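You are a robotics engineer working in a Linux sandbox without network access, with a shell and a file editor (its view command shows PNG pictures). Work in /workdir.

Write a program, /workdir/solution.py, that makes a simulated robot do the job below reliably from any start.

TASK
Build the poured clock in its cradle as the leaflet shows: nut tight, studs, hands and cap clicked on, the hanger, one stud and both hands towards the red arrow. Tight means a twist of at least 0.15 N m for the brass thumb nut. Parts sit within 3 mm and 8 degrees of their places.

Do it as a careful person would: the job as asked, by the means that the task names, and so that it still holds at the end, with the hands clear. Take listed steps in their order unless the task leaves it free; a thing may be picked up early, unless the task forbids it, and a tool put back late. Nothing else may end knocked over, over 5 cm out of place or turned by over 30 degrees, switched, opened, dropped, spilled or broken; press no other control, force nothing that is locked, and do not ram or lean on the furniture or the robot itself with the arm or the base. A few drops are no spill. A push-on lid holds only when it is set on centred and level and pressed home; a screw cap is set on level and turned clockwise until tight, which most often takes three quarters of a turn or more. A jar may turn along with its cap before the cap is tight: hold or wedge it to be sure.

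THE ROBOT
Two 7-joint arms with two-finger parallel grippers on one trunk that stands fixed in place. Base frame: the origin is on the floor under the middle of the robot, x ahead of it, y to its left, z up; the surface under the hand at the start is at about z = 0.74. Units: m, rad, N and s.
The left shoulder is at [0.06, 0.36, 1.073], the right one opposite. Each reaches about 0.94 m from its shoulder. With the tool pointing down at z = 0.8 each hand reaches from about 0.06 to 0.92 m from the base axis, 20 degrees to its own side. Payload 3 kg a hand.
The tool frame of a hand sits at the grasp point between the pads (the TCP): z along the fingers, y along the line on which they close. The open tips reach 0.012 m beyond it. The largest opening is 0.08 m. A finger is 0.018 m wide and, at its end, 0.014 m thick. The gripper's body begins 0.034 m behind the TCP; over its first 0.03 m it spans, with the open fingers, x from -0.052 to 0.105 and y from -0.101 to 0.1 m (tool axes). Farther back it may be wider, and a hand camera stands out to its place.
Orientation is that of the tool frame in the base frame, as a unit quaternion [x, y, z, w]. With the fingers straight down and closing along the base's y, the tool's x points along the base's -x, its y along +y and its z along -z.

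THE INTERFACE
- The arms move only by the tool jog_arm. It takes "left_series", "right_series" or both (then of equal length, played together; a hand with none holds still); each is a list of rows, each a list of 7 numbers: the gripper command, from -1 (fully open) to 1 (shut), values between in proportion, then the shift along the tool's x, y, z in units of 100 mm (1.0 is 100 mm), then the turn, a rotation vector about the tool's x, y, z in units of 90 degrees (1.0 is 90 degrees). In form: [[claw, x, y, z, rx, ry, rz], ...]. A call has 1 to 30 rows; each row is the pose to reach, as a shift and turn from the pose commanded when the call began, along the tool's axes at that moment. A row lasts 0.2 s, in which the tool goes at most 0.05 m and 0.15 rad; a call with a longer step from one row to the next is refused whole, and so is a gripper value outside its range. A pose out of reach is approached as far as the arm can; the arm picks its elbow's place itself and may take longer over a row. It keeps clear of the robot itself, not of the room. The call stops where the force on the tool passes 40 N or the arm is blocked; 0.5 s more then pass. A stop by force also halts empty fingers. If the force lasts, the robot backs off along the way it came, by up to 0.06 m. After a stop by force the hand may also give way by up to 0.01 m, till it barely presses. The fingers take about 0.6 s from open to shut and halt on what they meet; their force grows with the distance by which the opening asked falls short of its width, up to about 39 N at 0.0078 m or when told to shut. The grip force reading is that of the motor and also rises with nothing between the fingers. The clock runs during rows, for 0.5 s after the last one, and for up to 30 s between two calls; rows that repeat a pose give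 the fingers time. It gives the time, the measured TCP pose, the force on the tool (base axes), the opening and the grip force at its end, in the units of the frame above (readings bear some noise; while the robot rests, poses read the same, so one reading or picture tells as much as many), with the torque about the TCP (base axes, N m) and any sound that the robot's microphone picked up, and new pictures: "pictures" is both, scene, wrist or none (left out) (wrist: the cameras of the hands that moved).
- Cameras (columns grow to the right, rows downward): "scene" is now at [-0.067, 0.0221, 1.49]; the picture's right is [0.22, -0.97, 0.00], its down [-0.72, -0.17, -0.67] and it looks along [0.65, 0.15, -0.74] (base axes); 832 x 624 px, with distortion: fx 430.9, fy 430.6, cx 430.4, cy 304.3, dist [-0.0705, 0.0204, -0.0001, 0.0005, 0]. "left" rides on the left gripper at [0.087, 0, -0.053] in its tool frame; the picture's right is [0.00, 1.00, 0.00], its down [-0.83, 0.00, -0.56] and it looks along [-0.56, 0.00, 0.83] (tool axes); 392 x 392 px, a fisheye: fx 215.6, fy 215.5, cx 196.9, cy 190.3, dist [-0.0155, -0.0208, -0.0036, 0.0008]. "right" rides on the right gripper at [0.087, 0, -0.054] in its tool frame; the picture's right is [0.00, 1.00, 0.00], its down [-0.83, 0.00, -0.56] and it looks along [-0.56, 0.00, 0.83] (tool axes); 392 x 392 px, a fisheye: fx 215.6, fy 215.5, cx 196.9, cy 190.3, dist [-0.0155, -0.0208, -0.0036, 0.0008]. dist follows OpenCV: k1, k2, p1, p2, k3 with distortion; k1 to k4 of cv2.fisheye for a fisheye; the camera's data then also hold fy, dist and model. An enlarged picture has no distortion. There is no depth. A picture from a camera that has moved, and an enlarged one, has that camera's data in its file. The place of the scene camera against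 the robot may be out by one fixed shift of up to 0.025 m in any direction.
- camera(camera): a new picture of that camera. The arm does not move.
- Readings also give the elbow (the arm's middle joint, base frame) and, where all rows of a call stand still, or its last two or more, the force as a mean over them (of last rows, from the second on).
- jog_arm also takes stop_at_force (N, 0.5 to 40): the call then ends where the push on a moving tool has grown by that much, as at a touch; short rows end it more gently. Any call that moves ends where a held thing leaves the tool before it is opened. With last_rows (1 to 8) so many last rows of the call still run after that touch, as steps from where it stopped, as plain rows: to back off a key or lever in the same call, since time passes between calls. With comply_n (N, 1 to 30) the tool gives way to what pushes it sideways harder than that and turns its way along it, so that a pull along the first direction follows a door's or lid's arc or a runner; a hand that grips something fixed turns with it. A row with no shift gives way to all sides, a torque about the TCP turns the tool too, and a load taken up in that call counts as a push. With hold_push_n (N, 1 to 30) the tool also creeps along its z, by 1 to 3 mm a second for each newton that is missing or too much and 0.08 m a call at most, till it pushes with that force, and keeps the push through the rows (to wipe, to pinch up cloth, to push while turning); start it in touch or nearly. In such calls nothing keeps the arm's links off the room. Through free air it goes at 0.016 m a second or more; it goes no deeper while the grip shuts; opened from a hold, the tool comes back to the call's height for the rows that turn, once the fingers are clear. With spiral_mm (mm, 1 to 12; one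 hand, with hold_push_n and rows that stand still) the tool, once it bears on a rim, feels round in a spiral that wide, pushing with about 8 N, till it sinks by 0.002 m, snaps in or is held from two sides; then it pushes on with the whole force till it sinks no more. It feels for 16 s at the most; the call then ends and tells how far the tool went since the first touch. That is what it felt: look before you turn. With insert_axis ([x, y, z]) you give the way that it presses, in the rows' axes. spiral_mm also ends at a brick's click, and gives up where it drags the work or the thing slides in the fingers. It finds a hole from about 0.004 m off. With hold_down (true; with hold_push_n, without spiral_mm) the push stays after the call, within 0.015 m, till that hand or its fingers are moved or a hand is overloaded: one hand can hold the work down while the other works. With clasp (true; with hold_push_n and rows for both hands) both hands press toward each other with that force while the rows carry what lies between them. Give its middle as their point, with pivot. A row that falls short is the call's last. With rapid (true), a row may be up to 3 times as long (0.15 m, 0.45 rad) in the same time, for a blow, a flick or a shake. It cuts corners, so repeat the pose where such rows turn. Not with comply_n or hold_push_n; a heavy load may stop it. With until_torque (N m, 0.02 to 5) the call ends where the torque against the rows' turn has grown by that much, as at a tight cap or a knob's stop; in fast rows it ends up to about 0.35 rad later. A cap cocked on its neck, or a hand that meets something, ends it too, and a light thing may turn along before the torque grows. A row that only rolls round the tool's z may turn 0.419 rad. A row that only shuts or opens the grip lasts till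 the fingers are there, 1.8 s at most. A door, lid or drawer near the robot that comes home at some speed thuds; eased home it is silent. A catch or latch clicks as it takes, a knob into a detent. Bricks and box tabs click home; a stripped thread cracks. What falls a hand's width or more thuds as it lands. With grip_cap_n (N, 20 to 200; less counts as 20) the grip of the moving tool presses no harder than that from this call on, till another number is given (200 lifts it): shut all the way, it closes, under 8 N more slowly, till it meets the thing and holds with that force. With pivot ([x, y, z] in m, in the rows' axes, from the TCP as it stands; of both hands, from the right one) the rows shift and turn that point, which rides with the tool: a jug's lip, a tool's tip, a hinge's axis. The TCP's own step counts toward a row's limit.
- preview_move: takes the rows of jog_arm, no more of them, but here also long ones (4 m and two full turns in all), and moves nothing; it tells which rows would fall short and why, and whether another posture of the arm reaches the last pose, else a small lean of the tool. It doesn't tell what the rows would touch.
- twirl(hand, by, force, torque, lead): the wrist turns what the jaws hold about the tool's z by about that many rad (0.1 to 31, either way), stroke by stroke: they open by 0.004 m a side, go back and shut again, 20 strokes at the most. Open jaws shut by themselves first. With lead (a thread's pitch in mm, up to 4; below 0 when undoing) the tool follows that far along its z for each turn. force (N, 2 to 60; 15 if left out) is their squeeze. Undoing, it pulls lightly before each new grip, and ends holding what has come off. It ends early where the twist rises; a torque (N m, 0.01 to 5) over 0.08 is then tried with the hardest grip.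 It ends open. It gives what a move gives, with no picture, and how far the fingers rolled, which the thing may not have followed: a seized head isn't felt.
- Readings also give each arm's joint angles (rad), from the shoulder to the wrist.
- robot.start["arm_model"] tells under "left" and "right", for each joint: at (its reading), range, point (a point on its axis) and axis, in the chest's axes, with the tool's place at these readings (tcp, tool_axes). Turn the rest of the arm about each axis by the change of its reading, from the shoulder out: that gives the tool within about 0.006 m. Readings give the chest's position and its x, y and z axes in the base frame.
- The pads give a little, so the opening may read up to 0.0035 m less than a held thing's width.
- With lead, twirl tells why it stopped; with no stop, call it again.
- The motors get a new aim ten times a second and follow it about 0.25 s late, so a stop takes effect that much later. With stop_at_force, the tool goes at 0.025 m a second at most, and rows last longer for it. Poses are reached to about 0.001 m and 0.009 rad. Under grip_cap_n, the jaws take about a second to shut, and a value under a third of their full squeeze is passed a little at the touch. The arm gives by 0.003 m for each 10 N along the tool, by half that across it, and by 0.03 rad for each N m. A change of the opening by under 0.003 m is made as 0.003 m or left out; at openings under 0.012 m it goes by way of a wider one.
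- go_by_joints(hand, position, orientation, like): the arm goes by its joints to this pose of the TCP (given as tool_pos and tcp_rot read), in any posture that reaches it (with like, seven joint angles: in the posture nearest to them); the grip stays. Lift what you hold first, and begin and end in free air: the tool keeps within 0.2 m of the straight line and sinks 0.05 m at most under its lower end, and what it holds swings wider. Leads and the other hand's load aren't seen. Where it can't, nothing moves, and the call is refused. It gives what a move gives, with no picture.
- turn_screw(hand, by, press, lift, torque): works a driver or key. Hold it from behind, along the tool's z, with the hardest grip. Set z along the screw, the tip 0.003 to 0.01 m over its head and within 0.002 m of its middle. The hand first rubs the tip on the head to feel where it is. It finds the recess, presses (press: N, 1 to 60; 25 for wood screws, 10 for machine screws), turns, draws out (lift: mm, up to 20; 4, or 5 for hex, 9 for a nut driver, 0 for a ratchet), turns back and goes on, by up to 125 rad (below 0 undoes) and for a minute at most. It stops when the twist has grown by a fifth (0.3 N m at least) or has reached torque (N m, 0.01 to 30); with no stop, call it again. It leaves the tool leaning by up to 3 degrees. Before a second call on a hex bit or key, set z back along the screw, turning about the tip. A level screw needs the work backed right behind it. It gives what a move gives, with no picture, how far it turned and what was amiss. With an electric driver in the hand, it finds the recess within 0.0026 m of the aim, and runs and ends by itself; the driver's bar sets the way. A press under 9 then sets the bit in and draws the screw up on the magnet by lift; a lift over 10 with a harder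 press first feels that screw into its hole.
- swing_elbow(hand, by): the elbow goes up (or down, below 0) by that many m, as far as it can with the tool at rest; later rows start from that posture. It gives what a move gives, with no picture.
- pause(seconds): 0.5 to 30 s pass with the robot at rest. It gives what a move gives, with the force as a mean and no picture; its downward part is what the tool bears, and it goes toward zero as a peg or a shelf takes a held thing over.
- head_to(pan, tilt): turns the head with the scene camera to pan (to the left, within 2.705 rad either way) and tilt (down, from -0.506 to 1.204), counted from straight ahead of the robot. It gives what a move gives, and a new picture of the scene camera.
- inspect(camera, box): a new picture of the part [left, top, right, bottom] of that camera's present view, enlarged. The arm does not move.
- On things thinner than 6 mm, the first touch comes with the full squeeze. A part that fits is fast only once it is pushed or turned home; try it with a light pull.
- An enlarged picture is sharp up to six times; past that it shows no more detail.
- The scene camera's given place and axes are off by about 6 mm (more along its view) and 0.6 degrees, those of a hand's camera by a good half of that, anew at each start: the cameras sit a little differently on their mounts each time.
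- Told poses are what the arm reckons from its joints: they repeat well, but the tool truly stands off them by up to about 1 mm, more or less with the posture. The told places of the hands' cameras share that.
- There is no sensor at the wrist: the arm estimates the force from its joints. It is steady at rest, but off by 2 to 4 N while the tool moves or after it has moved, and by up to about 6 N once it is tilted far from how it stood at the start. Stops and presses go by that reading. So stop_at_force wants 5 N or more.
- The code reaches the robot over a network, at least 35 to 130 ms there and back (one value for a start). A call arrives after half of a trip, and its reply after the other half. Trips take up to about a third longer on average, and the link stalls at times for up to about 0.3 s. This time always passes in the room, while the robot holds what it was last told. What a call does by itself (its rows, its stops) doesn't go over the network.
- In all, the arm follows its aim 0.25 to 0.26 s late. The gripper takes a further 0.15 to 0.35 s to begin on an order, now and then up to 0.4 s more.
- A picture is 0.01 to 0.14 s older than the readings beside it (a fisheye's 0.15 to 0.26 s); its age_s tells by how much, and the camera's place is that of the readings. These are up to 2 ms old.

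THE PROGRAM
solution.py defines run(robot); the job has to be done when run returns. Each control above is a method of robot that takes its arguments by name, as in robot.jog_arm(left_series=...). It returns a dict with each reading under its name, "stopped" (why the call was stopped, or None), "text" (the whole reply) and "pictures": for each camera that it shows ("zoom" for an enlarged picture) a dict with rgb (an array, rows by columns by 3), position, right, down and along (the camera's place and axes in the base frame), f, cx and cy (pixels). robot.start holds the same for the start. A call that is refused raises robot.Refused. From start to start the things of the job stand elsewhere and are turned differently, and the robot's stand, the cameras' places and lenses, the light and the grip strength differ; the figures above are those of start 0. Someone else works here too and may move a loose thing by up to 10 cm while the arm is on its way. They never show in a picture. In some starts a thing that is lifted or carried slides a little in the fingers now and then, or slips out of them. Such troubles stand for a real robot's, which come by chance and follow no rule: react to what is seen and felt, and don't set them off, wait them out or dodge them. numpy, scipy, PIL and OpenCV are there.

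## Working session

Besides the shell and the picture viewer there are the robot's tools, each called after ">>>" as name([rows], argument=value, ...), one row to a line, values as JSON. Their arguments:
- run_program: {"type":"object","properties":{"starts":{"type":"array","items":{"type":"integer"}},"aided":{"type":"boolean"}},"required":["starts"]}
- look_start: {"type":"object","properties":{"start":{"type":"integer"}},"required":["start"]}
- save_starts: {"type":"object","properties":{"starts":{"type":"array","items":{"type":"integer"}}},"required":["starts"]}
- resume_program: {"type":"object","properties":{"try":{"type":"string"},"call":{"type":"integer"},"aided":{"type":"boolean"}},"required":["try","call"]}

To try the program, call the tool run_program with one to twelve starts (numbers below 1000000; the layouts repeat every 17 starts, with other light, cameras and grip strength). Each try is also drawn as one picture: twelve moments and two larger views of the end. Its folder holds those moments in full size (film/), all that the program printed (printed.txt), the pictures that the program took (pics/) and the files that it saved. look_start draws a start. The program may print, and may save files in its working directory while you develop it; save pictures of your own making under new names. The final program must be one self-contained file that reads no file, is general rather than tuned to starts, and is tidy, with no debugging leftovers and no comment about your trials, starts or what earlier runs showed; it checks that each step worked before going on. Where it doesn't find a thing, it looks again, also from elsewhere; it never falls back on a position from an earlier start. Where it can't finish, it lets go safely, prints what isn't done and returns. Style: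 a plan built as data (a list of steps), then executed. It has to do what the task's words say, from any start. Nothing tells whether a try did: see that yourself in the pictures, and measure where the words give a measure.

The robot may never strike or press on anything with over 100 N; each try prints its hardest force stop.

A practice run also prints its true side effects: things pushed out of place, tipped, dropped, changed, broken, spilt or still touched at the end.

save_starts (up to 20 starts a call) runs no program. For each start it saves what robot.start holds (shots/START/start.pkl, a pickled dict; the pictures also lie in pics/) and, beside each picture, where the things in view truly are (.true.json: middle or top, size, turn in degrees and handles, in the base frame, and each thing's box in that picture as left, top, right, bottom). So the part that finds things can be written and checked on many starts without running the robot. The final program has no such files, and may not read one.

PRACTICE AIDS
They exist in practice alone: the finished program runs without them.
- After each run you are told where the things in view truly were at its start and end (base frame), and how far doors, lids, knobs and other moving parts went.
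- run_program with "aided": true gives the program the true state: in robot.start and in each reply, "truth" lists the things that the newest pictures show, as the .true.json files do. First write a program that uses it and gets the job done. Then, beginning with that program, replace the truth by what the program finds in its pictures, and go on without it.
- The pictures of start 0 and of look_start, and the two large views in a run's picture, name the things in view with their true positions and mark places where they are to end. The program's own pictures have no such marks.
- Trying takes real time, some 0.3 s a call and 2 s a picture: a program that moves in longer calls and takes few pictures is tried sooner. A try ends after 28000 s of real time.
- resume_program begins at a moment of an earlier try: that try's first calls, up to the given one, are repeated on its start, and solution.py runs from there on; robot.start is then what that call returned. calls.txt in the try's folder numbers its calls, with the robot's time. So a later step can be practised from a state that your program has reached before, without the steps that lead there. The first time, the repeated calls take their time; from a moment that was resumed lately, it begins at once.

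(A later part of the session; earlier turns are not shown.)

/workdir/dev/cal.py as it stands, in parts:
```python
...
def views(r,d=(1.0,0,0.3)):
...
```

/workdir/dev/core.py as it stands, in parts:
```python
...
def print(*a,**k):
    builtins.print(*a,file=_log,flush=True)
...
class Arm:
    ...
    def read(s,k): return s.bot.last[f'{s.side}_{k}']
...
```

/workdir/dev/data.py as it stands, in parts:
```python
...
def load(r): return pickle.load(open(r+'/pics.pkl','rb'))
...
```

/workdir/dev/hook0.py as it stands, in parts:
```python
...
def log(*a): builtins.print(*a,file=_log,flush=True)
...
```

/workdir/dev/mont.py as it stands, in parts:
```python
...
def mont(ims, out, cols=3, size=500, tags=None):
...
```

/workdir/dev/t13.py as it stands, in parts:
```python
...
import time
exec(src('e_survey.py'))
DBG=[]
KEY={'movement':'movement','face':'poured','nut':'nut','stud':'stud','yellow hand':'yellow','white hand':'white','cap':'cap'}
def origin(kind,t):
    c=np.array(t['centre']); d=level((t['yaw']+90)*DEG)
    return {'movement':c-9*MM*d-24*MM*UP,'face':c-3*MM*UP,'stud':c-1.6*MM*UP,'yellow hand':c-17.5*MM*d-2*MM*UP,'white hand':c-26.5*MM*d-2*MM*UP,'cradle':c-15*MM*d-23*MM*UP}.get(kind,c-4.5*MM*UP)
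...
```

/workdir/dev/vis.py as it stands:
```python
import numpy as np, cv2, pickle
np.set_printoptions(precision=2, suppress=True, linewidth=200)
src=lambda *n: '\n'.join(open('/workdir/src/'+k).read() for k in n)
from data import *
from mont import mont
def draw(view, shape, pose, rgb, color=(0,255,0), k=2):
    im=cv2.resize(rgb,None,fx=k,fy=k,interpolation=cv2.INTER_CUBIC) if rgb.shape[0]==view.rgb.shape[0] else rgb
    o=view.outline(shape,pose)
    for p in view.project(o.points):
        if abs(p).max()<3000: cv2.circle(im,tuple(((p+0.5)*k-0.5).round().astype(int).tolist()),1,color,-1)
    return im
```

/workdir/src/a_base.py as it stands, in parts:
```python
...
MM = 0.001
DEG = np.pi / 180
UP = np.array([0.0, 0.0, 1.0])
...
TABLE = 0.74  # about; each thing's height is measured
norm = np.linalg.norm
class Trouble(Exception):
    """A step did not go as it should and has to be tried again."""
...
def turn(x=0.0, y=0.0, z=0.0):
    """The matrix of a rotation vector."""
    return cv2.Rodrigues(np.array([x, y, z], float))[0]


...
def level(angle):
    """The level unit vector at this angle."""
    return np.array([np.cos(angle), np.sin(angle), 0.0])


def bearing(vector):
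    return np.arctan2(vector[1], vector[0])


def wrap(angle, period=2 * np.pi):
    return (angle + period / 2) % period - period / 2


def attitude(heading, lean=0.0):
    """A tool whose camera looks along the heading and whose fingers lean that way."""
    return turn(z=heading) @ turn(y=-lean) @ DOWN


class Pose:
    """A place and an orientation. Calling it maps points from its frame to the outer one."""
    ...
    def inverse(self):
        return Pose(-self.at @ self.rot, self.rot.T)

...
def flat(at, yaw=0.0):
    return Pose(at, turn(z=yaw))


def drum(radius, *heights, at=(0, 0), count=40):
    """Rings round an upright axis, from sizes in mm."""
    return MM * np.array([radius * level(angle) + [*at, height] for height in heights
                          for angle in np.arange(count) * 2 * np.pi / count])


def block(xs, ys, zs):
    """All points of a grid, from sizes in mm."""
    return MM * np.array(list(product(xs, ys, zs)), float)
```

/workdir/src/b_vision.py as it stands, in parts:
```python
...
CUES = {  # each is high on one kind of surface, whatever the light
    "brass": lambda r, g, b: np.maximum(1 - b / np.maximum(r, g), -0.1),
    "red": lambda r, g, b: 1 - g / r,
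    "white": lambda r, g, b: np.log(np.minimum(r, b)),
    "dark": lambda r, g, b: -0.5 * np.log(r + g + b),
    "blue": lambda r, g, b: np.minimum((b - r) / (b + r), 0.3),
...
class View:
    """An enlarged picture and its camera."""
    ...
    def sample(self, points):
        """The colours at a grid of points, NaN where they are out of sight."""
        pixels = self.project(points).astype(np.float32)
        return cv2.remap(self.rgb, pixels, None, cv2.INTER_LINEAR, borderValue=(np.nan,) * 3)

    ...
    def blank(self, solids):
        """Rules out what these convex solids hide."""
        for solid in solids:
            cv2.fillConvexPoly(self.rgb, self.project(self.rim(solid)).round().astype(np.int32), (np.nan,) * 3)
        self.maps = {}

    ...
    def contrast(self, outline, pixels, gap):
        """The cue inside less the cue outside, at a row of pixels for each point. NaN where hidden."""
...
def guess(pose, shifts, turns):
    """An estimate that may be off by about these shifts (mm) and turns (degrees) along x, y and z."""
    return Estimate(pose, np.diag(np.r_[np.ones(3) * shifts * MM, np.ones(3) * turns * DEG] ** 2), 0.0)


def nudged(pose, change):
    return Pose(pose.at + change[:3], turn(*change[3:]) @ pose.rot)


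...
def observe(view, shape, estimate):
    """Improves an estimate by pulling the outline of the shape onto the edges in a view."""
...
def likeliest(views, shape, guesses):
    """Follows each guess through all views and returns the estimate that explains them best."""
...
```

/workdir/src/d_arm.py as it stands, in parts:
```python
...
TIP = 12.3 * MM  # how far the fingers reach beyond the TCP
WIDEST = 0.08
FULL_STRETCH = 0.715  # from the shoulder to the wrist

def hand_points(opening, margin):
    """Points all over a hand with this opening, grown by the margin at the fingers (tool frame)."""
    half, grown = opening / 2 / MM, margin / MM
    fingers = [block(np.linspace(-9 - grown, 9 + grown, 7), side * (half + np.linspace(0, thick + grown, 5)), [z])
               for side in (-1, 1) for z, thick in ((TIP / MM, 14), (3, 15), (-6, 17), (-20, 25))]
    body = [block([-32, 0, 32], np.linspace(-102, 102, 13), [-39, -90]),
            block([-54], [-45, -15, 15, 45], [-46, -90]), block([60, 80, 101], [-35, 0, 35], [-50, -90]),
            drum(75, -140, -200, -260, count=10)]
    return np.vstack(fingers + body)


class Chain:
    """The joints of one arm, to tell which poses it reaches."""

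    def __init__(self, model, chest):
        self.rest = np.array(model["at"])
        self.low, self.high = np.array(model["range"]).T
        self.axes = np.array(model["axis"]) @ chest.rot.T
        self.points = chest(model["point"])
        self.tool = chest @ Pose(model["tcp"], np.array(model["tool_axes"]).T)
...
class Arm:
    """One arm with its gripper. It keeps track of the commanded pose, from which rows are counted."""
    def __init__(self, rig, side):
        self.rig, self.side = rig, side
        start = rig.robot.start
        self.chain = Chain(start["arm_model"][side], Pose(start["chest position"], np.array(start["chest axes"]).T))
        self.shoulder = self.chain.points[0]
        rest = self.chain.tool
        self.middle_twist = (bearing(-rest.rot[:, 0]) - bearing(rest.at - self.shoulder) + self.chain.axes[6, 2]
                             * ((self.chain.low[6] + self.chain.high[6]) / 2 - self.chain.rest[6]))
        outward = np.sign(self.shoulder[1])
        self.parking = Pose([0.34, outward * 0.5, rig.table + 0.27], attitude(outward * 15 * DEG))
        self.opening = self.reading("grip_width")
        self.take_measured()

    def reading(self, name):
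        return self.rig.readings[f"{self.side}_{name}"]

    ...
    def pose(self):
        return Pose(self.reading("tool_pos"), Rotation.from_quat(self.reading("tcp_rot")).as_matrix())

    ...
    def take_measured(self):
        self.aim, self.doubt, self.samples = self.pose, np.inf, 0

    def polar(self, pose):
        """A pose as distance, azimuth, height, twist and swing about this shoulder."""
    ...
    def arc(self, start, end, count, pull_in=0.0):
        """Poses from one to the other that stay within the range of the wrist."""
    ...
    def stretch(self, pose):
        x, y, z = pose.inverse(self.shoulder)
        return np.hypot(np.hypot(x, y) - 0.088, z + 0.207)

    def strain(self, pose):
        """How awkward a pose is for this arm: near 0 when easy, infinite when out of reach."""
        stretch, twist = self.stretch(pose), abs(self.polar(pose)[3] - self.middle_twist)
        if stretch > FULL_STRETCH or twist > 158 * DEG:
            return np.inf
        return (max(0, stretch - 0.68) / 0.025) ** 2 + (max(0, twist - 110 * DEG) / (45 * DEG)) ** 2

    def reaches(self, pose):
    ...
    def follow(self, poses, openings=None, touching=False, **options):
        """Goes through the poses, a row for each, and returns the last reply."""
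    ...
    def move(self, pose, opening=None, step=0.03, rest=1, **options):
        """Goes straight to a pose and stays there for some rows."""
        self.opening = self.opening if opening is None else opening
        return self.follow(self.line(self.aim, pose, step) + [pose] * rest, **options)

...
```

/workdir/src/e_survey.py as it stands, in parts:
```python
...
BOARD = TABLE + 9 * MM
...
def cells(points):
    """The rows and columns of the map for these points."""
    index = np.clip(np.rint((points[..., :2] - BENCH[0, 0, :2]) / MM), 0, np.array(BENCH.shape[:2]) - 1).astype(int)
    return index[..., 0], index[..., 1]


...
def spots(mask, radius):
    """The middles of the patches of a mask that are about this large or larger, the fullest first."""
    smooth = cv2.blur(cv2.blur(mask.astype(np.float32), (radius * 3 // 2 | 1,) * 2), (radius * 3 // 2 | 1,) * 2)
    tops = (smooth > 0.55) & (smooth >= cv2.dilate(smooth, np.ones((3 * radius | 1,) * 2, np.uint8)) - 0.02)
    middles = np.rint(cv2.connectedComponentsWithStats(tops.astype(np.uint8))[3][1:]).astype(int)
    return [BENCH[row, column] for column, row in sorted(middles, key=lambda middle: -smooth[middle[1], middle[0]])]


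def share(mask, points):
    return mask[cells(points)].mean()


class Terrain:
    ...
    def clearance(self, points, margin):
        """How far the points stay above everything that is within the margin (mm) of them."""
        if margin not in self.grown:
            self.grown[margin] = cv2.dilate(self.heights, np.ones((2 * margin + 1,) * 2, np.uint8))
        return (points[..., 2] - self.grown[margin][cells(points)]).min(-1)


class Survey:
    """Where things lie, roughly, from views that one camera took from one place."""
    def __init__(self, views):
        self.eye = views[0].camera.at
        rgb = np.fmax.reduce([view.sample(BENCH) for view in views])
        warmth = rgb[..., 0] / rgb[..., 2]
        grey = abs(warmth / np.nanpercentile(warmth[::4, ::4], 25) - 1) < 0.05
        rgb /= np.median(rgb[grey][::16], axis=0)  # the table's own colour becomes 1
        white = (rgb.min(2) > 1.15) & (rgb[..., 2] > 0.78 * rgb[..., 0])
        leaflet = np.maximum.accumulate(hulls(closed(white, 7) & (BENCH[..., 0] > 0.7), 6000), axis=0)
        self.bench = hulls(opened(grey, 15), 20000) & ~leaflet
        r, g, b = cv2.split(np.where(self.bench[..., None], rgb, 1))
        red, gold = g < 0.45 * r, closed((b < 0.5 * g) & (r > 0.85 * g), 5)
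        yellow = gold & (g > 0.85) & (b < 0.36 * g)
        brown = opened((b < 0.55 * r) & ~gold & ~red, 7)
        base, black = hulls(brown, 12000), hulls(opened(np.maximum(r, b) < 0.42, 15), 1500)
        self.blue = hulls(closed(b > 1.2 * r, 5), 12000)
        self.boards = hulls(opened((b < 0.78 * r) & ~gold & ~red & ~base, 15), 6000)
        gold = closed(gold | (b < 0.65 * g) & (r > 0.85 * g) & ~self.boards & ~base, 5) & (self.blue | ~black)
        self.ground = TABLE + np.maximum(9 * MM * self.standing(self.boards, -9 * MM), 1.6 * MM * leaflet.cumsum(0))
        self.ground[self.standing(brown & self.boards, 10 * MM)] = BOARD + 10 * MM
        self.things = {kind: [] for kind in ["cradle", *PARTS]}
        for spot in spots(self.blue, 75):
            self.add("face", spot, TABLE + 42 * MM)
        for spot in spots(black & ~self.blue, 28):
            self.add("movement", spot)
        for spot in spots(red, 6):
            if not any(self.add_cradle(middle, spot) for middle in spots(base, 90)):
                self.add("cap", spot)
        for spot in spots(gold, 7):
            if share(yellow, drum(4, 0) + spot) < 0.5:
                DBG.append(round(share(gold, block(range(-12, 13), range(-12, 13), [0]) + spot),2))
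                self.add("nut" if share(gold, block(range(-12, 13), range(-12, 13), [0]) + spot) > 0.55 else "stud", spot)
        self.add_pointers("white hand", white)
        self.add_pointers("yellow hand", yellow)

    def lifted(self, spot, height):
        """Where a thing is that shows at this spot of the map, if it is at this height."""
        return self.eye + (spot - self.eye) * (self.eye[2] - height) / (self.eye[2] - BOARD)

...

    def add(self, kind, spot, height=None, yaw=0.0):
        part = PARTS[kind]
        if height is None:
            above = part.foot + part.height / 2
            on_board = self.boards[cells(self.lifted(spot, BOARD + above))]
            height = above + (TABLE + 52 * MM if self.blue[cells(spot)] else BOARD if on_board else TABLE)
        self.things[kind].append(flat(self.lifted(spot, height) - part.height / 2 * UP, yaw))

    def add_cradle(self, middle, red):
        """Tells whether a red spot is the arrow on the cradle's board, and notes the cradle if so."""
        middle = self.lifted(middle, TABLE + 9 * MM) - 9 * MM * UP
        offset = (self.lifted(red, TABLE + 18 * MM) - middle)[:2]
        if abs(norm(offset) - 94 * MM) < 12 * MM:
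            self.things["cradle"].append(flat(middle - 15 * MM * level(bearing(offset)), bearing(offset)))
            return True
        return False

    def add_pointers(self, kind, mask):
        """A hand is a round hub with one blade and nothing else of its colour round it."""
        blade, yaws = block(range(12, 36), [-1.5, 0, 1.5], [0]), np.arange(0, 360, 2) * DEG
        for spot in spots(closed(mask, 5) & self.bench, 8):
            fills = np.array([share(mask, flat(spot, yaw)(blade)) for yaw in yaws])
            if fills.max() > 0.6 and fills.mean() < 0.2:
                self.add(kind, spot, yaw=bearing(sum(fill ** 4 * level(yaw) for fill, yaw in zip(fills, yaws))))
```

```bash
cd /workdir/dev; cat e8.py e10.py e11.py e12.py | cut -c1-260; cat > t16.py <<'EOF'
from cal import *
P=load(RUNS[3]); mont([p['rgb'] for p in P if p['tag'] in('yellow','white','cap')],'/tmp/m.png',3,450)
EOF
python3 t16.py
```

```text
def vec(a): return np.array([np.cos(a),np.sin(a),0])
def run(robot):
    b=Bot(robot); L,R=b.left,b.right; s=robot.start
    nest=np.array([0.7085,0.0395,0]); hc=rad(194)
    def show(h,c,tag,r,name):
        p=b.look(h,np.array(c),r,tag); T=[t for t in p['truth'] if name in t['name']]; print(tag,[(t['centre'],t['tilt'],t['yaw']) for t in T]); return T[0] if T else None
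    def say(r): print('  ',[l for l in r['text'].split('\n') if not l.startswith(('left_','chest','head','left joints','right joints','right_joint','right_elbow'))], r['stopped'], [k for k in r if not k.startswith(('left','right'))])
    try:
        for i in range(4):
            r=b.call('twirl',hand='right',by=6.3,force=20,torque=0.2,lead=0.75); say(r); R.resync()
            show('right',R.p,'tw',0.025,'nut'); show('right',R.p,'tw',0.09,'poured')
            if r['fingers rolled']<6: break
    finally: b.save()
def vec(a): return np.array([np.cos(a),np.sin(a),0])
def run(robot):
    b=Bot(robot); L,R=b.left,b.right; s=robot.start
    nest=np.array([0.7085,0.0405,0]); hf=rad(-90)
    def show(h,c,tag,r,name):
        p=b.look(h,np.array(c),r,tag); T=[t for t in p['truth'] if name in t['name'] and t['centre'][2]>0.78 and t['centre'][2]<0.85]; print(tag,[(t['centre'],t['tilt'],t['yaw']) for t in T]); return T[0] if T else None
    def say(r): print('  ', [k for k in r if not k.startswith(('left','right'))], r.get('right_mean force'))
    try:
        R.width=0.03
        R.go([0.708,0.011,0.84],[0,0,rad(1.8)],width=0.07); R.go([0.708,0.011,0.820],step=0.005); show('right',R.p+[0,0.0,-0.015],'over',0.06,'')
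        R.go([0.708,0.011,0.816],step=0.005,free=False)
        for i in range(20):
            r=R.go(R.p-[0.0002,0.0001,0.0015],hold=1,free=False,tag='push');  show('right',R.p+[0,0.0,-0.008],'done',0.06,''); print(r['right_moment'],r.get('heard'))
            if r['stopped']: break
        R.go(R.p+[0,0,0.04],step=0.005);  show('right',R.p+[0,0.0,-0.04],'done',0.06,'')
    finally: b.save()
def vec(a): return np.array([np.cos(a),np.sin(a),0])
def run(robot):
    b=Bot(robot); L,R=b.left,b.right; s=robot.start
    nest=np.array([0.7085,0.0405,0]); hf=rad(-90)
    def show(h,c,tag,r,name):
        p=b.look(h,np.array(c),r,tag); T=[t for t in p['truth'] if name in t['name'] and t['centre'][2]>0.78 and t['centre'][2]<0.85]; print(tag,[(t['centre'],t['tilt'],t['yaw']) for t in T]); return T[0] if T else None
    try:
        R.width=0.07
        R.go([0.708,-0.031,0.83],[0],width=0.03); R.go([0.708,-0.031,0.808],step=0.005); R.go(width=0)
        for i in range(4):
            r=R.go(R.p+[0,0,0.0015],hold=1,free=False,tag='pull');  show('right',R.p+[0,0.0,-0.008],'done',0.06,'')
    finally: b.save()
def vec(a): return np.array([np.cos(a),np.sin(a),0])
def run(robot):
    b=Bot(robot); L,R=b.left,b.right; s=robot.start
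    nest=np.array([0.7097,0.0397,0]); hc=rad(194)
    def show(h,c,tag,r,name):
        p=b.look(h,np.array(c),r,tag); T=[t for t in p['truth'] if name in t['name']]; print(tag,[(t['centre'],t['tilt'],t['yaw']) for t in T]); return T[0] if T else None
    try:
        R.width=0.07
        hub=np.array([0.622,-0.185,0.757])
        R.go(R.p+[0,0,0.05]); R.go(hub+[0,0,0.1],[0],width=0.035); R.go(hub+[0,0,0.04]); show('right',hub,'hub',0.03,'yellow')
        R.go(hub+[0,0,0.0125],step=0.01); show('right',hub,'hub',0.03,'yellow'); R.go(width=0); R.go(hub+[0,0,0.1]); show('right',R.p-[0,0,0.01],'held',0.02,'yellow')
        R.go(nest+[0,0,0.87],[hc]);  R.go(nest+[0,0,0.835]); show('right',R.p-[0,0,0.015],'over',0.02,'yellow')
        R.go(nest+[0,0,0.81],step=0.001,stop_at_force=5,tag='down'); show('right',R.p-[0,0,0.01],'on',0.02,'yellow')
        r=R.go(hold=4,hold_push_n=12,spiral_mm=2,tag='spiral'); show('right',R.p-[0,0,0.01],'on',0.02,'yellow')
        for i in range(10):
            r=R.go(R.p-[0,0,0.002],hold=1,free=False,tag='push');  show('right',R.p+[0,0.0,-0.01],'done',0.02,'yellow')
            if r['stopped']: break
    finally: b.save()
```

View /tmp/m.png

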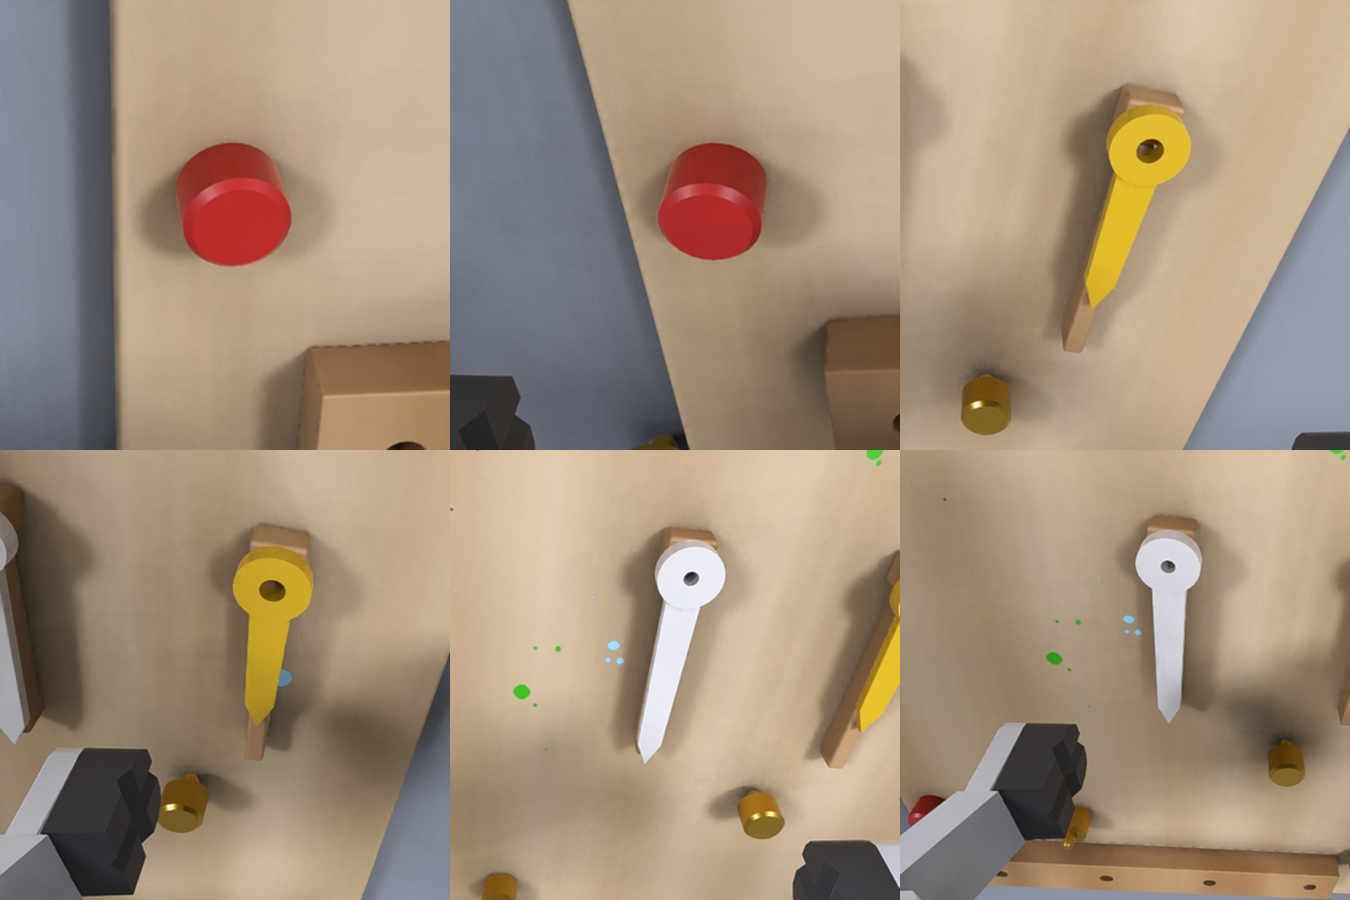

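```bash
cd /workdir/src; python3 - <<'EOF'
s=open('e_survey.py').read()
s=s.replace('''                DBG.append(round(share(gold, block(range(-12, 13), range(-12, 13), [0]) + spot),2))
                self.add("nut" if share(gold, block(range(-12, 13), range(-12, 13), [0]) + spot) > 0.55 else "stud", spot)
''','''                large = share(gold, block(range(-12, 13), range(-12, 13), [0]) + spot) > 0.55
                self.add("nut" if large else "stud", spot)
''')
s=s.replace("white = (rgb.min(2) > 1.15) & (rgb[..., 2] > 0.78 * rgb[..., 0])","white = (rgb.min(2) > 1.15) & (abs(warmth / tint - 1.17) < 0.12)")
s=s.replace("grey = abs(warmth / np.nanpercentile(warmth[::4, ::4], 25) - 1) < 0.05","tint = np.nanpercentile(warmth[::4, ::4], 25)\n        grey = abs(warmth / tint - 1) < 0.05")
a=s.index('    def add(self'); b=s.index('    def add_pointers')
s=s[:a]+'''    def add(self, kind, spot, height=None, yaw=0.0):
        part = PARTS[kind]
        if height is None:
            above = part.foot + part.middle[2]
            on_board = self.boards[cells(self.lifted(spot, BOARD + above))]
            height = above + (TABLE + 52 * MM if self.blue[cells(spot)] else BOARD if on_board else TABLE)
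        self.things[kind].append(flat(self.lifted(spot, height), yaw) @ Pose(-part.middle))

    def add_cradle(self, board, red):
        """Tells whether a red spot is the arrow on the cradle's board, and notes the cradle if so."""
        offset = (self.lifted(red, TABLE + 18 * MM) - self.lifted(board, TABLE + 9 * MM))[:2]
        is_arrow = abs(norm(offset) - 94 * MM) < 14 * MM
        if is_arrow:
            self.add("cradle", red, TABLE + 18 * MM, bearing(offset))
        return is_arrow

'''+s[b:]
s=s.replace('{kind: [] for kind in ["cradle", *PARTS]}','{kind: [] for kind in PARTS}')
s=s.replace('''            if not any(self.add_cradle(middle, spot) for middle in spots(base, 90)):''','''            if not any(self.add_cradle(board, spot) for board in spots(base, 90)):''')
s+='''

class Head:
    """The head camera. Things that a hand has measured teach it where it really is."""

    DOUBT = np.r_[[16 * MM] * 3, [0.6 * DEG] * 3]
    HALVES = [block([270, 1000], sides, [TABLE / MM]) for sides in ((-20, 690), (-640, 70))]

    def __init__(self, rig):
        self.rig, self.lessons = rig, {}
        self.optics = rig.call("head_to", pan=0.0, tilt=0.8)["pictures"]["scene"]
        self.told = self.camera = View(self.optics).camera

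    def look(self, points):
        view = self.rig.zoom("scene", self.optics, self.camera.inverse(points))
        view.camera = self.camera
        return view

    def refresh(self):
        self.views = [self.look(half) for half in self.HALVES]
        self.survey = Survey(self.views)

    def miss(self, seen, point):
        """How far a point lies off the ray on which something was seen."""
        ray = seen - self.camera.at
        return norm(np.cross(ray, point - self.camera.at)) / norm(ray)

    def learn(self, kind, seen, true):
        middle, spread = PARTS[kind].middle, 4 * MM if kind == "movement" else 1.5 * MM
        ray = self.camera.inverse(seen(middle))
        self.lessons[kind] = ray / norm(ray) / spread, true(middle)

        def misses(change):
            camera = nudged(self.told, change * self.DOUBT)
            return np.concatenate([change, *(np.cross(ray, camera.inverse(at)) for ray, at in self.lessons.values())])

        self.camera = nudged(self.told, least_squares(misses, np.zeros(6), loss="soft_l1", f_scale=2).x * self.DOUBT)
        for view in self.views:
            view.camera = self.camera
        self.survey = Survey(self.views)
'''
open('e_survey.py','w').write(s)

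s=open('d_arm.py').read()
a=s.index('def hand_points'); b=s.index('class Chain')
s=s[:a].rstrip()+'''
BODY = np.vstack([block(range(-32, 33, 16), range(-102, 103, 17), [-39]), block([-32, 32], [-102, 102], [-65, -90]),
                  block([-54], range(-45, 46, 15), [-46, -90]), block([50, 67, 84, 101], range(-36, 37, 18), [-50]),
                  block([101], [-36, 0, 36], [-90]), drum(75, -140, -200, -260, count=10)])  # points on a hand


def finger_points(width, opening):
    """Points all over the fingers on their way between two openings (tool frame)."""
    return np.vstack([block(np.linspace(-9, 9, 5), side * np.linspace(width / 2 / MM, opening / 2 / MM + thick, 6), [z])
                      for side in (-1, 1) for z, thick in ((TIP / MM, 14), (3, 15), (-6, 17), (-20, 25))])


def finger_solids(opening):
    """What the fingers hide from their camera (tool frame)."""
    return [block([-x, x], side * (opening / 2 / MM + np.array(ys)), zs) for side in (-1, 1)
            for x, ys, zs in ((10.5, [0.5, 13], [-7, 10.5]), (13, [3, 28], [-45, -4]))]


'''+s[b:]
s=s.replace('''        self.parking = Pose([0.34, outward * 0.5, rig.table + 0.27], attitude(outward * 15 * DEG))
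        self.opening = self.reading("grip_width")
        self.take_measured()
''','''        self.parking = Pose([0.34, outward * 0.5, TABLE + 0.27], attitude(outward * 15 * DEG))
        self.optics = start["pictures"][side]
        self.lens = self.told_lens = self.pose.inverse @ View(self.optics).camera
        self.opening, self.load, self.hold = self.reading("grip_width"), None, None
        self.take_measured()
''')
s+='''
    def clear(self, pose, terrain):
        """Tells whether the hand and its load stay well above everything in this pose."""
        points = [BODY, finger_points(0, WIDEST)]
        points += [self.hold(solid) for _, solid in PARTS[self.load].shape] if self.load else []
        return terrain.clearance(pose(np.vstack(points)), 20) > 12 * MM

    def drawn_in(self, pose):
        """The pose, or one nearer to the shoulder if it is too far."""
        while self.stretch(pose) > FULL_STRETCH:
            pose += -2 * MM * level(bearing(pose.at - self.shoulder))
        return pose

    def travel(self, pose, terrain, opening=None):
        """Goes up, over and down to a pose, as low as the things on the way allow."""
        for pull_in, height in product((0, 0.08), TABLE + np.array([0.07, 0.1, 0.13, 0.17, 0.22, 0.28])):
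            start, end = (self.drawn_in(stop + max(0, height - stop.at[2]) * UP) for stop in (self.aim, pose))
            distance, azimuth, rise, twist, *swing = abs(self.polar(end) - self.polar(start))
            count = max((np.hypot(distance + np.pi * pull_in, rise) + 0.9 * azimuth) / 0.04,
                        (azimuth + twist + norm(swing)) / 0.13)
            way = self.arc(start, end, int(count) + 1, pull_in)
            if all(self.clear(between, terrain) for between in [start] + way):
                break
        if opening is not None and abs(opening - self.opening) > MM:
            self.move(start, rest=0)
            self.opening = opening
        self.follow(self.line(self.aim, start, 0.03) + way + self.line(end, pose, 0.03) + [pose])

    def lower(self, pose, slow=8 * MM, force=5):
        """Goes down to a pose, feeling its way at the end, and returns how far above it the tool stopped."""
        if self.aim.at[2] > pose.at[2] + slow + MM:
            self.move(pose + slow * UP, step=0.01, rest=0)
        self.move(pose, step=1.5 * MM, touching=True, stop_at_force=force)
        return self.pose.at[2] - pose.at[2]

    def rise(self, height):
        above = Pose([*self.aim.at[:2], self.pose.at[2] + height], self.aim.rot)
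        self.move(self.drawn_in(above) if height > 0.03 else above, step=8 * MM, rest=0)

    def look(self, points, margin):
        """An enlarged view of these points and the margin (mm) round them."""
        corners = points[:, None] + block(*[[-margin, margin]] * 3) * 0.8
        view = self.rig.zoom(self.side, self.optics, (self.pose @ self.lens).inverse(corners.reshape(-1, 3)))
        view.tool = view.camera @ self.told_lens.inverse
        view.camera = view.tool @ self.lens
        return view

    def look_past(self, points, margin):
        """The same, with the fingers ruled out."""
        view = self.look(points, margin)
        view.blank([view.tool(solid) for solid in finger_solids(self.reading("grip_width"))])
        return view

    def calibrate(self):
        """Finds how the camera really sits on the open gripper, from the finger pads in its picture."""
        view = self.look(self.pose(np.vstack([edge for _, edge in PADS])), 10)
        view.camera = self.told_lens
        pads = observe(view, PADS, guess(Pose(), 4, (0.35, 0.01, 0.35)))
        if pads.support > 0.6:
            self.lens = pads.pose.inverse @ self.told_lens


class Rig:
    """The robot with its newest readings."""

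    def __init__(self, robot):
        self.robot, self.readings = robot, robot.start
        self.arms = [Arm(self, "left"), Arm(self, "right")]

    def call(self, control, **arguments):
        try:
            reply = getattr(self.robot, control)(**arguments)
        except self.robot.Refused as refusal:
            raise Trouble(f"{control} was refused: {refusal}") from refusal
        if "left_tool_pos" in reply:
            self.readings = reply
        return reply

    def zoom(self, camera, optics, points):
        """An enlarged view that takes in these points, given in the camera's own frame."""
        matrix = np.array([[optics["f"], 0, optics["cx"]], [0, optics["fy"], optics["cy"]], [0, 0, 1]])
        project = cv2.fisheye.projectPoints if optics["model"] == "fisheye" else cv2.projectPoints
        ahead = np.maximum(points, [-np.inf, -np.inf, 0.02])[None]
        pixels = project(ahead, np.zeros(3), np.zeros(3), matrix, np.array(optics["dist"]))[0].reshape(-1, 2)
        size = np.array(optics["rgb"].shape[1::-1])
        half = size * np.clip((np.ptp(pixels, axis=0) / size).max(), 1 / 6, 0.9) / 2
        middle = np.clip((pixels.min(0) + pixels.max(0)) / 2, half, size - half)
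        box = np.rint([*middle - half, *middle + half]).astype(int).tolist()
        return View(self.call("inspect", camera=camera, box=box)["pictures"]["zoom"])
'''
open('d_arm.py','w').write(s)
EOF
cat > c_parts.py <<'EOF'


# ---------------------------------------------------------------- the parts

# A part's frame has its origin in the middle of the underside (for a stud: of its head), z along the shaft
# and x towards the hanger, the arrow or the tip. The cradle's origin is on the table, under the nest.

def pointer(cue, length):
    blade = np.vstack([block([x], [-half, half], [1.5, 4]) for x, half in ((4, 4.5), (length - 8, 3.5), (length, 0))])
    return [(cue, blade), (cue, drum(8.2, 0, 4))]


def facing_sides():
    """The edges of both finger pads, fully open, as their own camera sees them (tool frame)."""
    edges = MM * np.array([[(9.3, 41.5, 9.35), (9.3, 46.5, 9.35)], [(9.7, 48.75, 8.3), (9.7, 48.9, -4.2)],
                           [(8.5, 48, -5.7), (-6.5, 47.85, -5.7)], [(-7.6, 46, -5.63), (-7.6, 42, -5.63)]])
    return [("dark", (edge * [1, side, 1])[::side]) for edge in edges for side in (1, -1)]


def placed(shape, pose):
    return [(cue, pose(solid)) for cue, solid in shape]


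def points_of(shape):
    return np.vstack([solid for _, solid in shape])


PADS = facing_sides()
CASE = np.vstack([block([-27.7, 27.7], [-26.5, 26.5], [1, 14.6]), block([-26.5, 26.5], [-27.7, 27.7], [1, 14.6]),
                  block([-26.5, 26.5], [-26.5, 26.5], [0, 15.7])])
HANGER = block([28, 46], [-8, 8], [0, 2])
SHAFT = [("brass", drum(4.6, 16, 30)), (None, drum(2.5, 31, 38)), ("brass", drum(1.5, 38, 47))]
BASE = [("brass", block([-100, 130], [-100, 100], [0, 18])),
        ("red", np.vstack([block([100], [-12, 12], [18]), block([127], [0], [18])]))]
POSTS = [("dark", drum(6.7, 21, 45.6, at=corner)) for corner in product((-50, 50), repeat=2)]
NEST = [block([-33, 33], [-33, 33], [30])] + [block([17 * x, 33 * x], [17 * y, 33 * y], [37])
                                              for x, y in product((-1, 1), repeat=2)]
STUD = [("brass", np.vstack([drum(2.45, 0, -4), drum(1.5, -5.4)])),
        ("brass", np.vstack([drum(6.42, 0, 8), drum(5.7, 8.7)]))]
NUT = [("brass", drum(11.2, 0, 9.1)), ("dark", drum(4.3, 9.1))]
CAP = [("red", np.vstack([drum(6.46, 0.1, 8.1), drum(5.8, 8.75)]))]
HOLE_CIRCLE = 71.3

# The ways in which a thing may rest: a turn, and by how many degrees about x, y and z it may differ from that.
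UPRIGHT = [(np.eye(3), (0.5, 0.5, 0.1))]
LYING = [(turn(z=yaw) @ turn(y=90 * DEG), (0.5, 0.5, 10)) for yaw in np.arange(0, 360, 30) * DEG]
LEANING = [(turn(*level(way) * 26 * DEG), (6, 6, 0.1)) for way in np.arange(0, 360, 60) * DEG]
SQUARE = [(turn(z=yaw), 6) for yaw in np.arange(0, 90, 15) * DEG]
POINTING = [(np.eye(3), (1.5, 1.5, 5))]


class Part:
    """A kind of thing. The fingers take it by a body of this width and height, keeping off its lowest part.

    It stands a foot above the ground, and can be taken alike from so many sides (0: it is round).
    """

    def __init__(self, shape, rests, width, height, foot=0.0, sides=0, keep_off=-np.inf, middle=None):
        self.shape, self.rests, self.sides = shape, rests, sides
        self.width, self.height, self.foot, self.keep_off = MM * np.array([width, height, foot, keep_off])
        self.middle = MM * np.array(middle or (0, 0, height / 2))


PARTS = {
    "cradle": Part(BASE + POSTS, [(np.eye(3), (0.1, 0.1, 3))], 200, 18, sides=1, middle=(109, 0, 18)),
    "movement": Part([("dark", CASE)] + SHAFT, SQUARE, 56, 16, sides=4, keep_off=3.5),
    "face": Part([("blue", drum(85, 0, 6, count=90))], [(np.eye(3), (1.5, 1.5, 0.1))], 170, 6),
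    "nut": Part(NUT, UPRIGHT + LEANING, 22.5, 9, keep_off=2),
    "stud": Part(STUD, UPRIGHT + LYING, 13, 8.7, foot=5.4),
    "yellow hand": Part(pointer("brass", 42.7), POINTING, 16, 4, foot=8, sides=2, keep_off=-1),
    "white hand": Part(pointer("white", 60.8), POINTING, 16, 4, foot=8, sides=2, keep_off=-1),
    "cap": Part(CAP, UPRIGHT + LYING, 13, 8.75),
}


def identify(kind, views, rough, doubt):
    """The pose of a thing whose middle is within about this doubt (mm) of where the rough pose has it."""
    part = PARTS[kind]
    middle = Pose(rough(part.middle), rough.rot) if kind != "cradle" else rough @ Pose(part.middle)
    guesses = [guess(middle @ Pose(rot=rot) @ Pose(-part.middle), (doubt, doubt, 4), turns) for rot, turns in part.rests]
    found = likeliest(views, part.shape, guesses)
    if kind == "movement":
        quarters = [found.pose @ flat((0, 0, 0), yaw) for yaw in np.arange(4) * 90 * DEG]
        return found._replace(pose=max(quarters, key=lambda pose: hanger_clarity(views, pose)))
    if kind in ("stud", "cap") and found.pose.tilt < 20 * DEG and top_roughness(views, found.pose) > 0.05:
        flipped = found.pose @ Pose(2 * part.middle, turn(x=np.pi))
        return likeliest(views, part.shape, [guess(flipped, 1.5, 0.5)])
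    return found


def hanger_clarity(views, pose):
    """How clearly edges show where the hanger of a movement in this pose would have them."""
    clarity = []
    for view in views:
        outline = view.outline([("dark", HANGER), (None, CASE * [1.08, 1.08, 1])], pose, 3)
        pixels = view.project(outline.points)[:, None] + np.arange(-3, 4)[:, None] * outline.normals[:, None]
        clarity.extend(np.minimum(np.ptp(np.nan_to_num(view.contrast(outline, pixels, 1)), axis=1), 0.1))
    return np.sum(clarity) / (len(clarity) + 20)


def top_roughness(views, pose):
    """How uneven the top of a stud or cap looks. It is plain unless the pin or the hole is up."""
    points = np.vstack([drum(radius, 9, count=24) for radius in (1, 2, 3, 4)])
    plane = np.c_[points[:, :2], np.ones(len(points))]
    shades = [np.nan_to_num(np.log(view.sample(pose(points)[None])[0].sum(1))) for view in views]
    return min((shade - plane @ np.linalg.lstsq(plane, shade, rcond=None)[0]).std() for shade in shades)


def hole_bearing(views, face):
    """The bearing of one of the four stud holes of the face."""
    rings = np.array([face(drum(HOLE_CIRCLE + offset, 6, count=720)) for offset in (-0.8, 0, 0.8)])
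    dark = np.concatenate([CUES["hole"](*view.sample(rings).transpose(2, 0, 1)).mean(0).reshape(4, -1) for view in views])
    profile = np.nanmean(dark, axis=0)
    return face.yaw + np.argmax(sum(np.roll(profile, step) for step in range(-3, 4))) * 0.5 * DEG
EOF
cat > f_plan.py <<'EOF'


# ---------------------------------------------------------------- choosing arm and grasp

GAP = 10 * MM  # by how much the fingers open wider than a part
Route = namedtuple("Route", "cost arm hold pick place")  # hold: the part in the tool's frame; then two tool poses


def spun(pose, count=24):
    return [pose @ flat((0, 0, 0), yaw) for yaw in np.arange(count) * 2 * np.pi / count]


def holds(part, rot):
    """The places between the pads for a part that is turned like this, each with its cost."""
    line = np.linspace(-0.5, 0.5, 29)[:, None] * part.height * rot[:, 2]
    for middle in block(range(-8, 9, 2), [0], np.arange(4, 15)):
        x, _, z = (middle + line).T
        overlap = np.mean((abs(x) < 9 * MM) & (z > -6 * MM) & (z < TIP))
        hold = Pose(middle - rot @ part.middle, rot)
        lowest = hold.inverse(block([-9, 9], [0], [TIP / MM]))[:, 2].min()
        if overlap * part.height > 3 * MM and lowest >= part.keep_off:
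            yield 4 * (1 - overlap) ** 2 + (middle[0] / (11 * MM)) ** 2, hold


def posture_cost(arm, tool):
    """Low for a tool that points down, within easy reach, with its camera towards the robot."""
    tilt, roll = np.arccos(np.clip(-tool.rot[2, 2], -1, 1)), abs(tool.rot[2, 1])
    if tilt > 58 * DEG or roll > 0.6:
        return np.inf
    twist = wrap(bearing(tool.rot[:, 1]) - 90 * DEG - bearing(tool.at - arm.shoulder))
    return arm.strain(tool) + (tilt / (32 * DEG)) ** 2 + (roll / 0.35) ** 2 + (twist / np.pi) ** 2


def crowding_costs(terrain, tools, fingers):
    """For each tool pose: 0 with plenty of room round the fingers, infinite if the hand would touch something."""
    tips, body = (np.array([tool(points) for tool in tools]) for points in (fingers, BODY))
    room = {margin: terrain.clearance(tips, margin) / MM for margin in (0, 2, 5, 9)}
    costs = 4 * (room[2] < 0.5) + (room[5] < 0.5) + 0.3 * (room[9] < 0.5) + 0.3 * np.clip(2 - room[2], 0, 1.5)
    return np.where((room[0] < 0.5) | (terrain.clearance(body, 10) < 0), np.inf, costs)


def first_reached(arm, costs, tools):
    """The cheapest of these tool poses that the arm really reaches, with its cost."""
    for index in np.argsort(costs):
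        if np.isfinite(costs[index]) and arm.reaches(tools[index]):
            return costs[index], tools[index]
    return np.inf, None


def best_pose(arms, terrain, tools, fingers):
    """The arm and the one of these tool poses that suit best."""
    crowding = crowding_costs(terrain, tools, fingers)
    choices = [(*first_reached(arm, crowding + [posture_cost(arm, tool) for tool in tools], tools), arm) for arm in arms]
    _, tool, arm = min(choices, key=lambda choice: choice[0])
    if tool is None:
        raise Trouble("no arm gets there")
    return arm, tool


def plan_route(arms, terrain, part, start, goals, leans):
    """The best way to take a part from where it is to one of the goals in one go, or None."""
    fingers = finger_points(part.width, part.width + GAP)
    starts, options = [start] if part.sides else spun(start), []
    for arm, lean, side in product(arms, leans, spun(Pose(), part.sides or 1)):
        rot = attitude(0, lean).T @ side.rot
        grasp = Pose(TIP * UP, rot).inverse
        ends = [[(cost, pose) for pose in poses if np.isfinite(cost := posture_cost(arm, pose @ grasp))]
                for poses in (starts, goals)]
        if all(ends):
            least = sum(min(cost for cost, _ in end) for end in ends)
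            options += [(least + cost, cost, arm, hold, ends) for cost, hold in holds(part, rot)]
    best = Route(np.inf, None, None, None, None)
    for least, hold_cost, arm, hold, ends in sorted(options, key=lambda option: option[0]):
        if least >= best.cost:
            break
        tools = [[pose @ hold.inverse for _, pose in end] for end in ends]
        costs = [crowding_costs(terrain, poses, fingers) + [cost for cost, _ in end] for poses, end in zip(tools, ends)]
        if hold_cost + costs[0].min() + costs[1].min() < best.cost:
            (pick_cost, pick), (place_cost, place) = (first_reached(arm, *end) for end in zip(costs, tools))
            route = Route(hold_cost + pick_cost + place_cost, arm, hold, pick, place)
            best = min(best, route, key=lambda route: route.cost)
    return best if best.arm else None
EOF
sed -i 's/^exec(src(.*/exec(src("a_base.py","b_vision.py","c_parts.py"))/' ../dev/cal.py
cd ../dev; cat > t17.py <<'EOF'
from t13 import *
def tr(kind,t): return flat(origin(kind,t),(t['yaw']+90)*DEG)
class R:
    def call(s,*a,**k): return {'pictures':{'scene':s.P[4]}}
ims=[];tags=[]
for r in RUNS:
    P=views(r); rig=R(); rig.P=P; H=Head(rig); H.views=[P[5]['view'],P[6]['view']]; H.survey=Survey(H.views); out=f'{num(r)}'
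    assert all(len(v)==(4 if k=='stud' else 1) for k,v in H.survey.things.items()),H.survey.things
    for a,b in zip(P[7::2],P[8::2]):
        t=a['thing']; kind=[k for k,v in {**KEY,'cradle':'cradle'}.items() if v in t['name']][0]; T=tr(kind,t); V=[a['view'],b['view']]
        rough=min(H.survey.things[kind],key=lambda p:norm(p.at-T.at)); t0=time.time()
        f=identify(kind,V,rough,20 if kind=='cradle' else 7)
        e=(f.pose.at-T.at)*1000
        out+=f" |{kind[:3]} {norm(rough.at-T.at)*1000:.0f} s{f.support:.2f}"
        if t['tilt']==0 and (norm(e)>1.8 or f.pose.tilt>2*DEG): out+=f' ERR{e.round(1)} {f.pose.tilt/DEG:.0f}'
        if t['tilt']: out+=f" t{t['tilt']}/{f.pose.tilt/DEG:.0f}"
        if PARTS[kind].sides and abs(wrap(f.pose.yaw-T.yaw))>1.5*DEG: out+=f' YAW{wrap(f.pose.yaw-T.yaw)/DEG:.0f}'
        if kind=='movement': out+=str(np.array([hanger_clarity(V,p) for p in [f.pose@flat((0,0,0),k*np.pi/2) for k in range(4)]])*100)
        if kind=='face': out+=f" d{wrap(hole_bearing(V,f.pose)-T.yaw,np.pi/2)/DEG:.1f}"
        if kind=='cradle' and num(r) in (11,24): f=f._replace(pose=T)
        H.learn(kind,rough,f.pose)
    print(out)
EOF
time python3 t17.py
```

```text
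0 |cra 32 s0.87 ERR[1.3 0.5 2.8] 0 |mov 8 s0.86[7.46 0.36 0.48 0.41] |fac 2 s0.94 d0.0 |nut 5 s0.66 t26/27 |stu 2 s0.88 |stu 1 s0.93 |stu 1 s0.91 |stu 1 s0.92 |cap 1 s0.94 |yel 2 s0.87 |whi 3 s0.93
11 |cra 23 s0.50 ERR[ 0.3 -0.9  2.2] 0 |mov 4 s0.87[6.08 0.58 0.45 0.75] |fac 1 s0.95 d-0.5 |nut 6 s0.84 t25/26 |stu 2 s0.89 |stu 1 s0.91 |stu 5 s0.74 t90/90 |stu 2 s0.91 |cap 1 s0.92 |yel 1 s0.86 |whi 3 s0.91
18 |cra 22 s0.97 |mov 7 s0.95[7.06 0.79 0.67 0.57] |fac 3 s0.96 d0.0 |nut 6 s0.88 |stu 1 s0.93 |stu 3 s0.86 |stu 4 s0.89 t90/90 |stu 3 s0.87 |cap 4 s0.94 |yel 1 s0.89 |whi 2 s0.92
19 |cra 33 s0.93 |mov 5 s0.86[7.26 0.54 0.52 0.46] |fac 2 s0.95 d-0.0 |nut 9 s0.88 t31/31 |stu 1 s0.93 |stu 5 s0.88 t180/180 |stu 1 s0.91 |stu 3 s0.84 |cap 1 s0.93 |yel 3 s0.89 |whi 3 s0.93
20 |cra 22 s0.95 ERR[-0.4 -0.5  3. ] 0 |mov 18 s0.84 t10/10[7.65 0.95 0.64 0.86] |fac 2 s0.94 d-0.5 |nut 3 s0.88 |stu 2 s0.79 |stu 2 s0.89 |stu 1 s0.91 |stu 0 s0.89 |cap 2 s0.93 |yel 3 s0.87 |whi 4 s0.91
21 |cra 18 s0.91 ERR[0.1 0.3 2.1] 0 |mov 12 s0.92[7.51 0.86 0.81 0.61] |fac 2 s0.95 d0.5 |nut 2 s0.89 |stu 7 s0.93 |stu 1 s0.89 |stu 2 s0.92 |stu 1 s0.92 |cap 1 s0.94 |yel 1 s0.88 |whi 3 s0.92
22 |cra 10 s0.92 ERR[-1.1  0.4  2.1] 0 |mov 16 s0.80 t12/12[6.57 0.68 0.39 0.59] |fac 2 s0.95 d0.5 |nut 6 s0.33 t28/27 |stu 4 s0.92 |stu 2 s0.89 |stu 1 s0.92 |stu 4 s0.90 |cap 1 s0.94 ERR[-1.2  1.6  0.4] 0 |yel 3 s0.91 |whi 3 s0.93
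23 |cra 16 s0.82 |mov 5 s0.94[7.24 0.47 0.39 0.55] |fac 3 s0.95 d-0.0 |nut 5 s0.88 |stu 20 s0.92 t90/90 |stu 2 s0.84 |stu 1 s0.91 |stu 1 s0.89 |cap 1 s0.94 |yel 2 s0.90 |whi 4 s0.92
24 |cra 18 s0.49 ERR[-0.3  0.8  1.8] 0 |mov 11 s0.91[6.92 0.66 0.66 0.53] |fac 4 s0.94 d0.0 |nut 6 s0.87 |stu 2 s0.92 |stu 1 s0.90 |stu 1 s0.90 |stu 1 s0.84 |cap 1 s0.94 |yel 1 s0.90 |whi 2 s0.93
25 |cra 40 s0.92 ERR[-1.7 -0.8  2.1] 0 |mov 6 s0.89 t8/8[7.51 0.46 1.56 0.46] |fac 4 s0.95 d-0.5 |nut 8 s0.92 |stu 1 s0.84 |stu 2 s0.83 |stu 3 s0.88 |stu 5 s0.90 t180/180 |cap 1 s0.93 |yel 4 s0.89 |whi 5 s0.92
26 |cra 28 s0.88 ERR[-0.3  0.5  2.2] 0 |mov 15 s0.86[7.56 1.56 1.55 1.01] |fac 4 s0.94 d0.5 |nut 9 s0.84 |stu 2 s0.92 |stu 1 s0.92 |stu 1 s0.92 |stu 5 s0.87 t90/90 |cap 2 s0.92 |yel 3 s0.90 |whi 5 s0.93
27 |cra 32 s0.92 ERR[ 0.5 -0.1  2.1] 0 |mov 11 s0.88 t11/11[7.88 0.72 0.81 2.71] |fac 2 s0.95 d-0.0 |nut 7 s0.79 |stu 3 s0.93 |stu 2 s0.91 |stu 2 s0.93 |stu 2 s0.91 |cap 1 s0.93 |yel 1 s0.88 |whi 4 s0.92
29 |cra 36 s0.94 ERR[0.9 1.1 2.3] 0 |mov 9 s0.91 t8/8[7.32 0.64 1.66 0.53] |fac 6 s0.95 d0.5 |nut 1 s0.89 |stu 1 s0.92 |stu 0 s0.91 |stu 13 s0.78 |stu 1 s0.90 ERR[-1.4 -0.4  1.2] 0 |cap 2 s0.92 |yel 2 s0.91 |whi 3 s0.91
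32 |cra 17 s0.90 |mov 5 s0.93[5.8  1.85 0.55 2.08] |fac 4 s0.94 d0.0 |nut 6 s0.89 |stu 8 s0.85 t180/180 |stu 4 s0.83 |stu 2 s0.91 |stu 1 s0.92 |cap 2 s0.93 |yel 3 s0.91 |whi 4 s0.93
real	1m36.717s
user	1m37.347s
sys	0m3.673s
```

```bash
cd /workdir/dev; cat > t18.py <<'EOF'
from t13 import *
def tr(kind,t): return flat(origin(kind,t),(t['yaw']+90)*DEG)
ims=[];tags=[]; D=[views(r) for r in RUNS]
for lo,hi,g in ((0,18,0),(2,18,0),(3,18,0),(2,18,-.5),(0,18,-.7),(0,18,.7)):
    E=[]
    for r,P in zip(RUNS,D):
        if num(r) in (11,24): continue
        T=tr('cradle',P[7]['thing']); S=[("brass", block([-100-g, 130+g], [-100-g, 100+g], [lo, hi]))]+BASE[1:]+POSTS
        f=likeliest([P[7]['view'],P[8]['view']],S,[guess(T,5,(.1,.1,2))]); E.append([*(T.inverse@f.pose).at*1000,f.support])
    print(lo,hi,g,np.mean(E,0),np.std(E,0))
for r,P in zip(RUNS,D):
    if num(r) in (0,22):
        V=[p for p in P if p['tag']=='nut']; T=tr('nut',V[0]['thing']); f=identify('nut',[p['view'] for p in V],T+np.array([.003,.002,-.004]),7); print(f.support)
        for p in V: ims.append(draw(p['view'],NUT,f.pose,p['rgb']))
        f=identify('cradle',[P[7]['view'],P[8]['view']],tr('cradle',P[7]['thing']),5); ims.append(draw(P[7]['view'],PARTS['cradle'].shape,f.pose,P[7]['rgb']))
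mont(ims,'/tmp/m.png',3,560)
EOF
python3 t18.py
```

```text
0 18 0 [-0.16  0.04  1.98  0.91] [0.69 0.79 0.59 0.04]
2 18 0 [-0.16  0.03  1.98  0.91] [0.69 0.8  0.59 0.04]
3 18 0 [-0.16  0.03  1.98  0.91] [0.69 0.8  0.58 0.04]
2 18 -0.5 [-0.14  0.09  2.74  0.88] [0.66 1.02 0.6  0.04]
0 18 -0.7 [-0.13  0.12  3.04  0.87] [0.67 1.11 0.61 0.04]
0 18 0.7 [-0.2  -0.02  0.93  0.93] [0.85 0.61 0.56 0.04]
0.6451352866383316
0.6479191176443878
```

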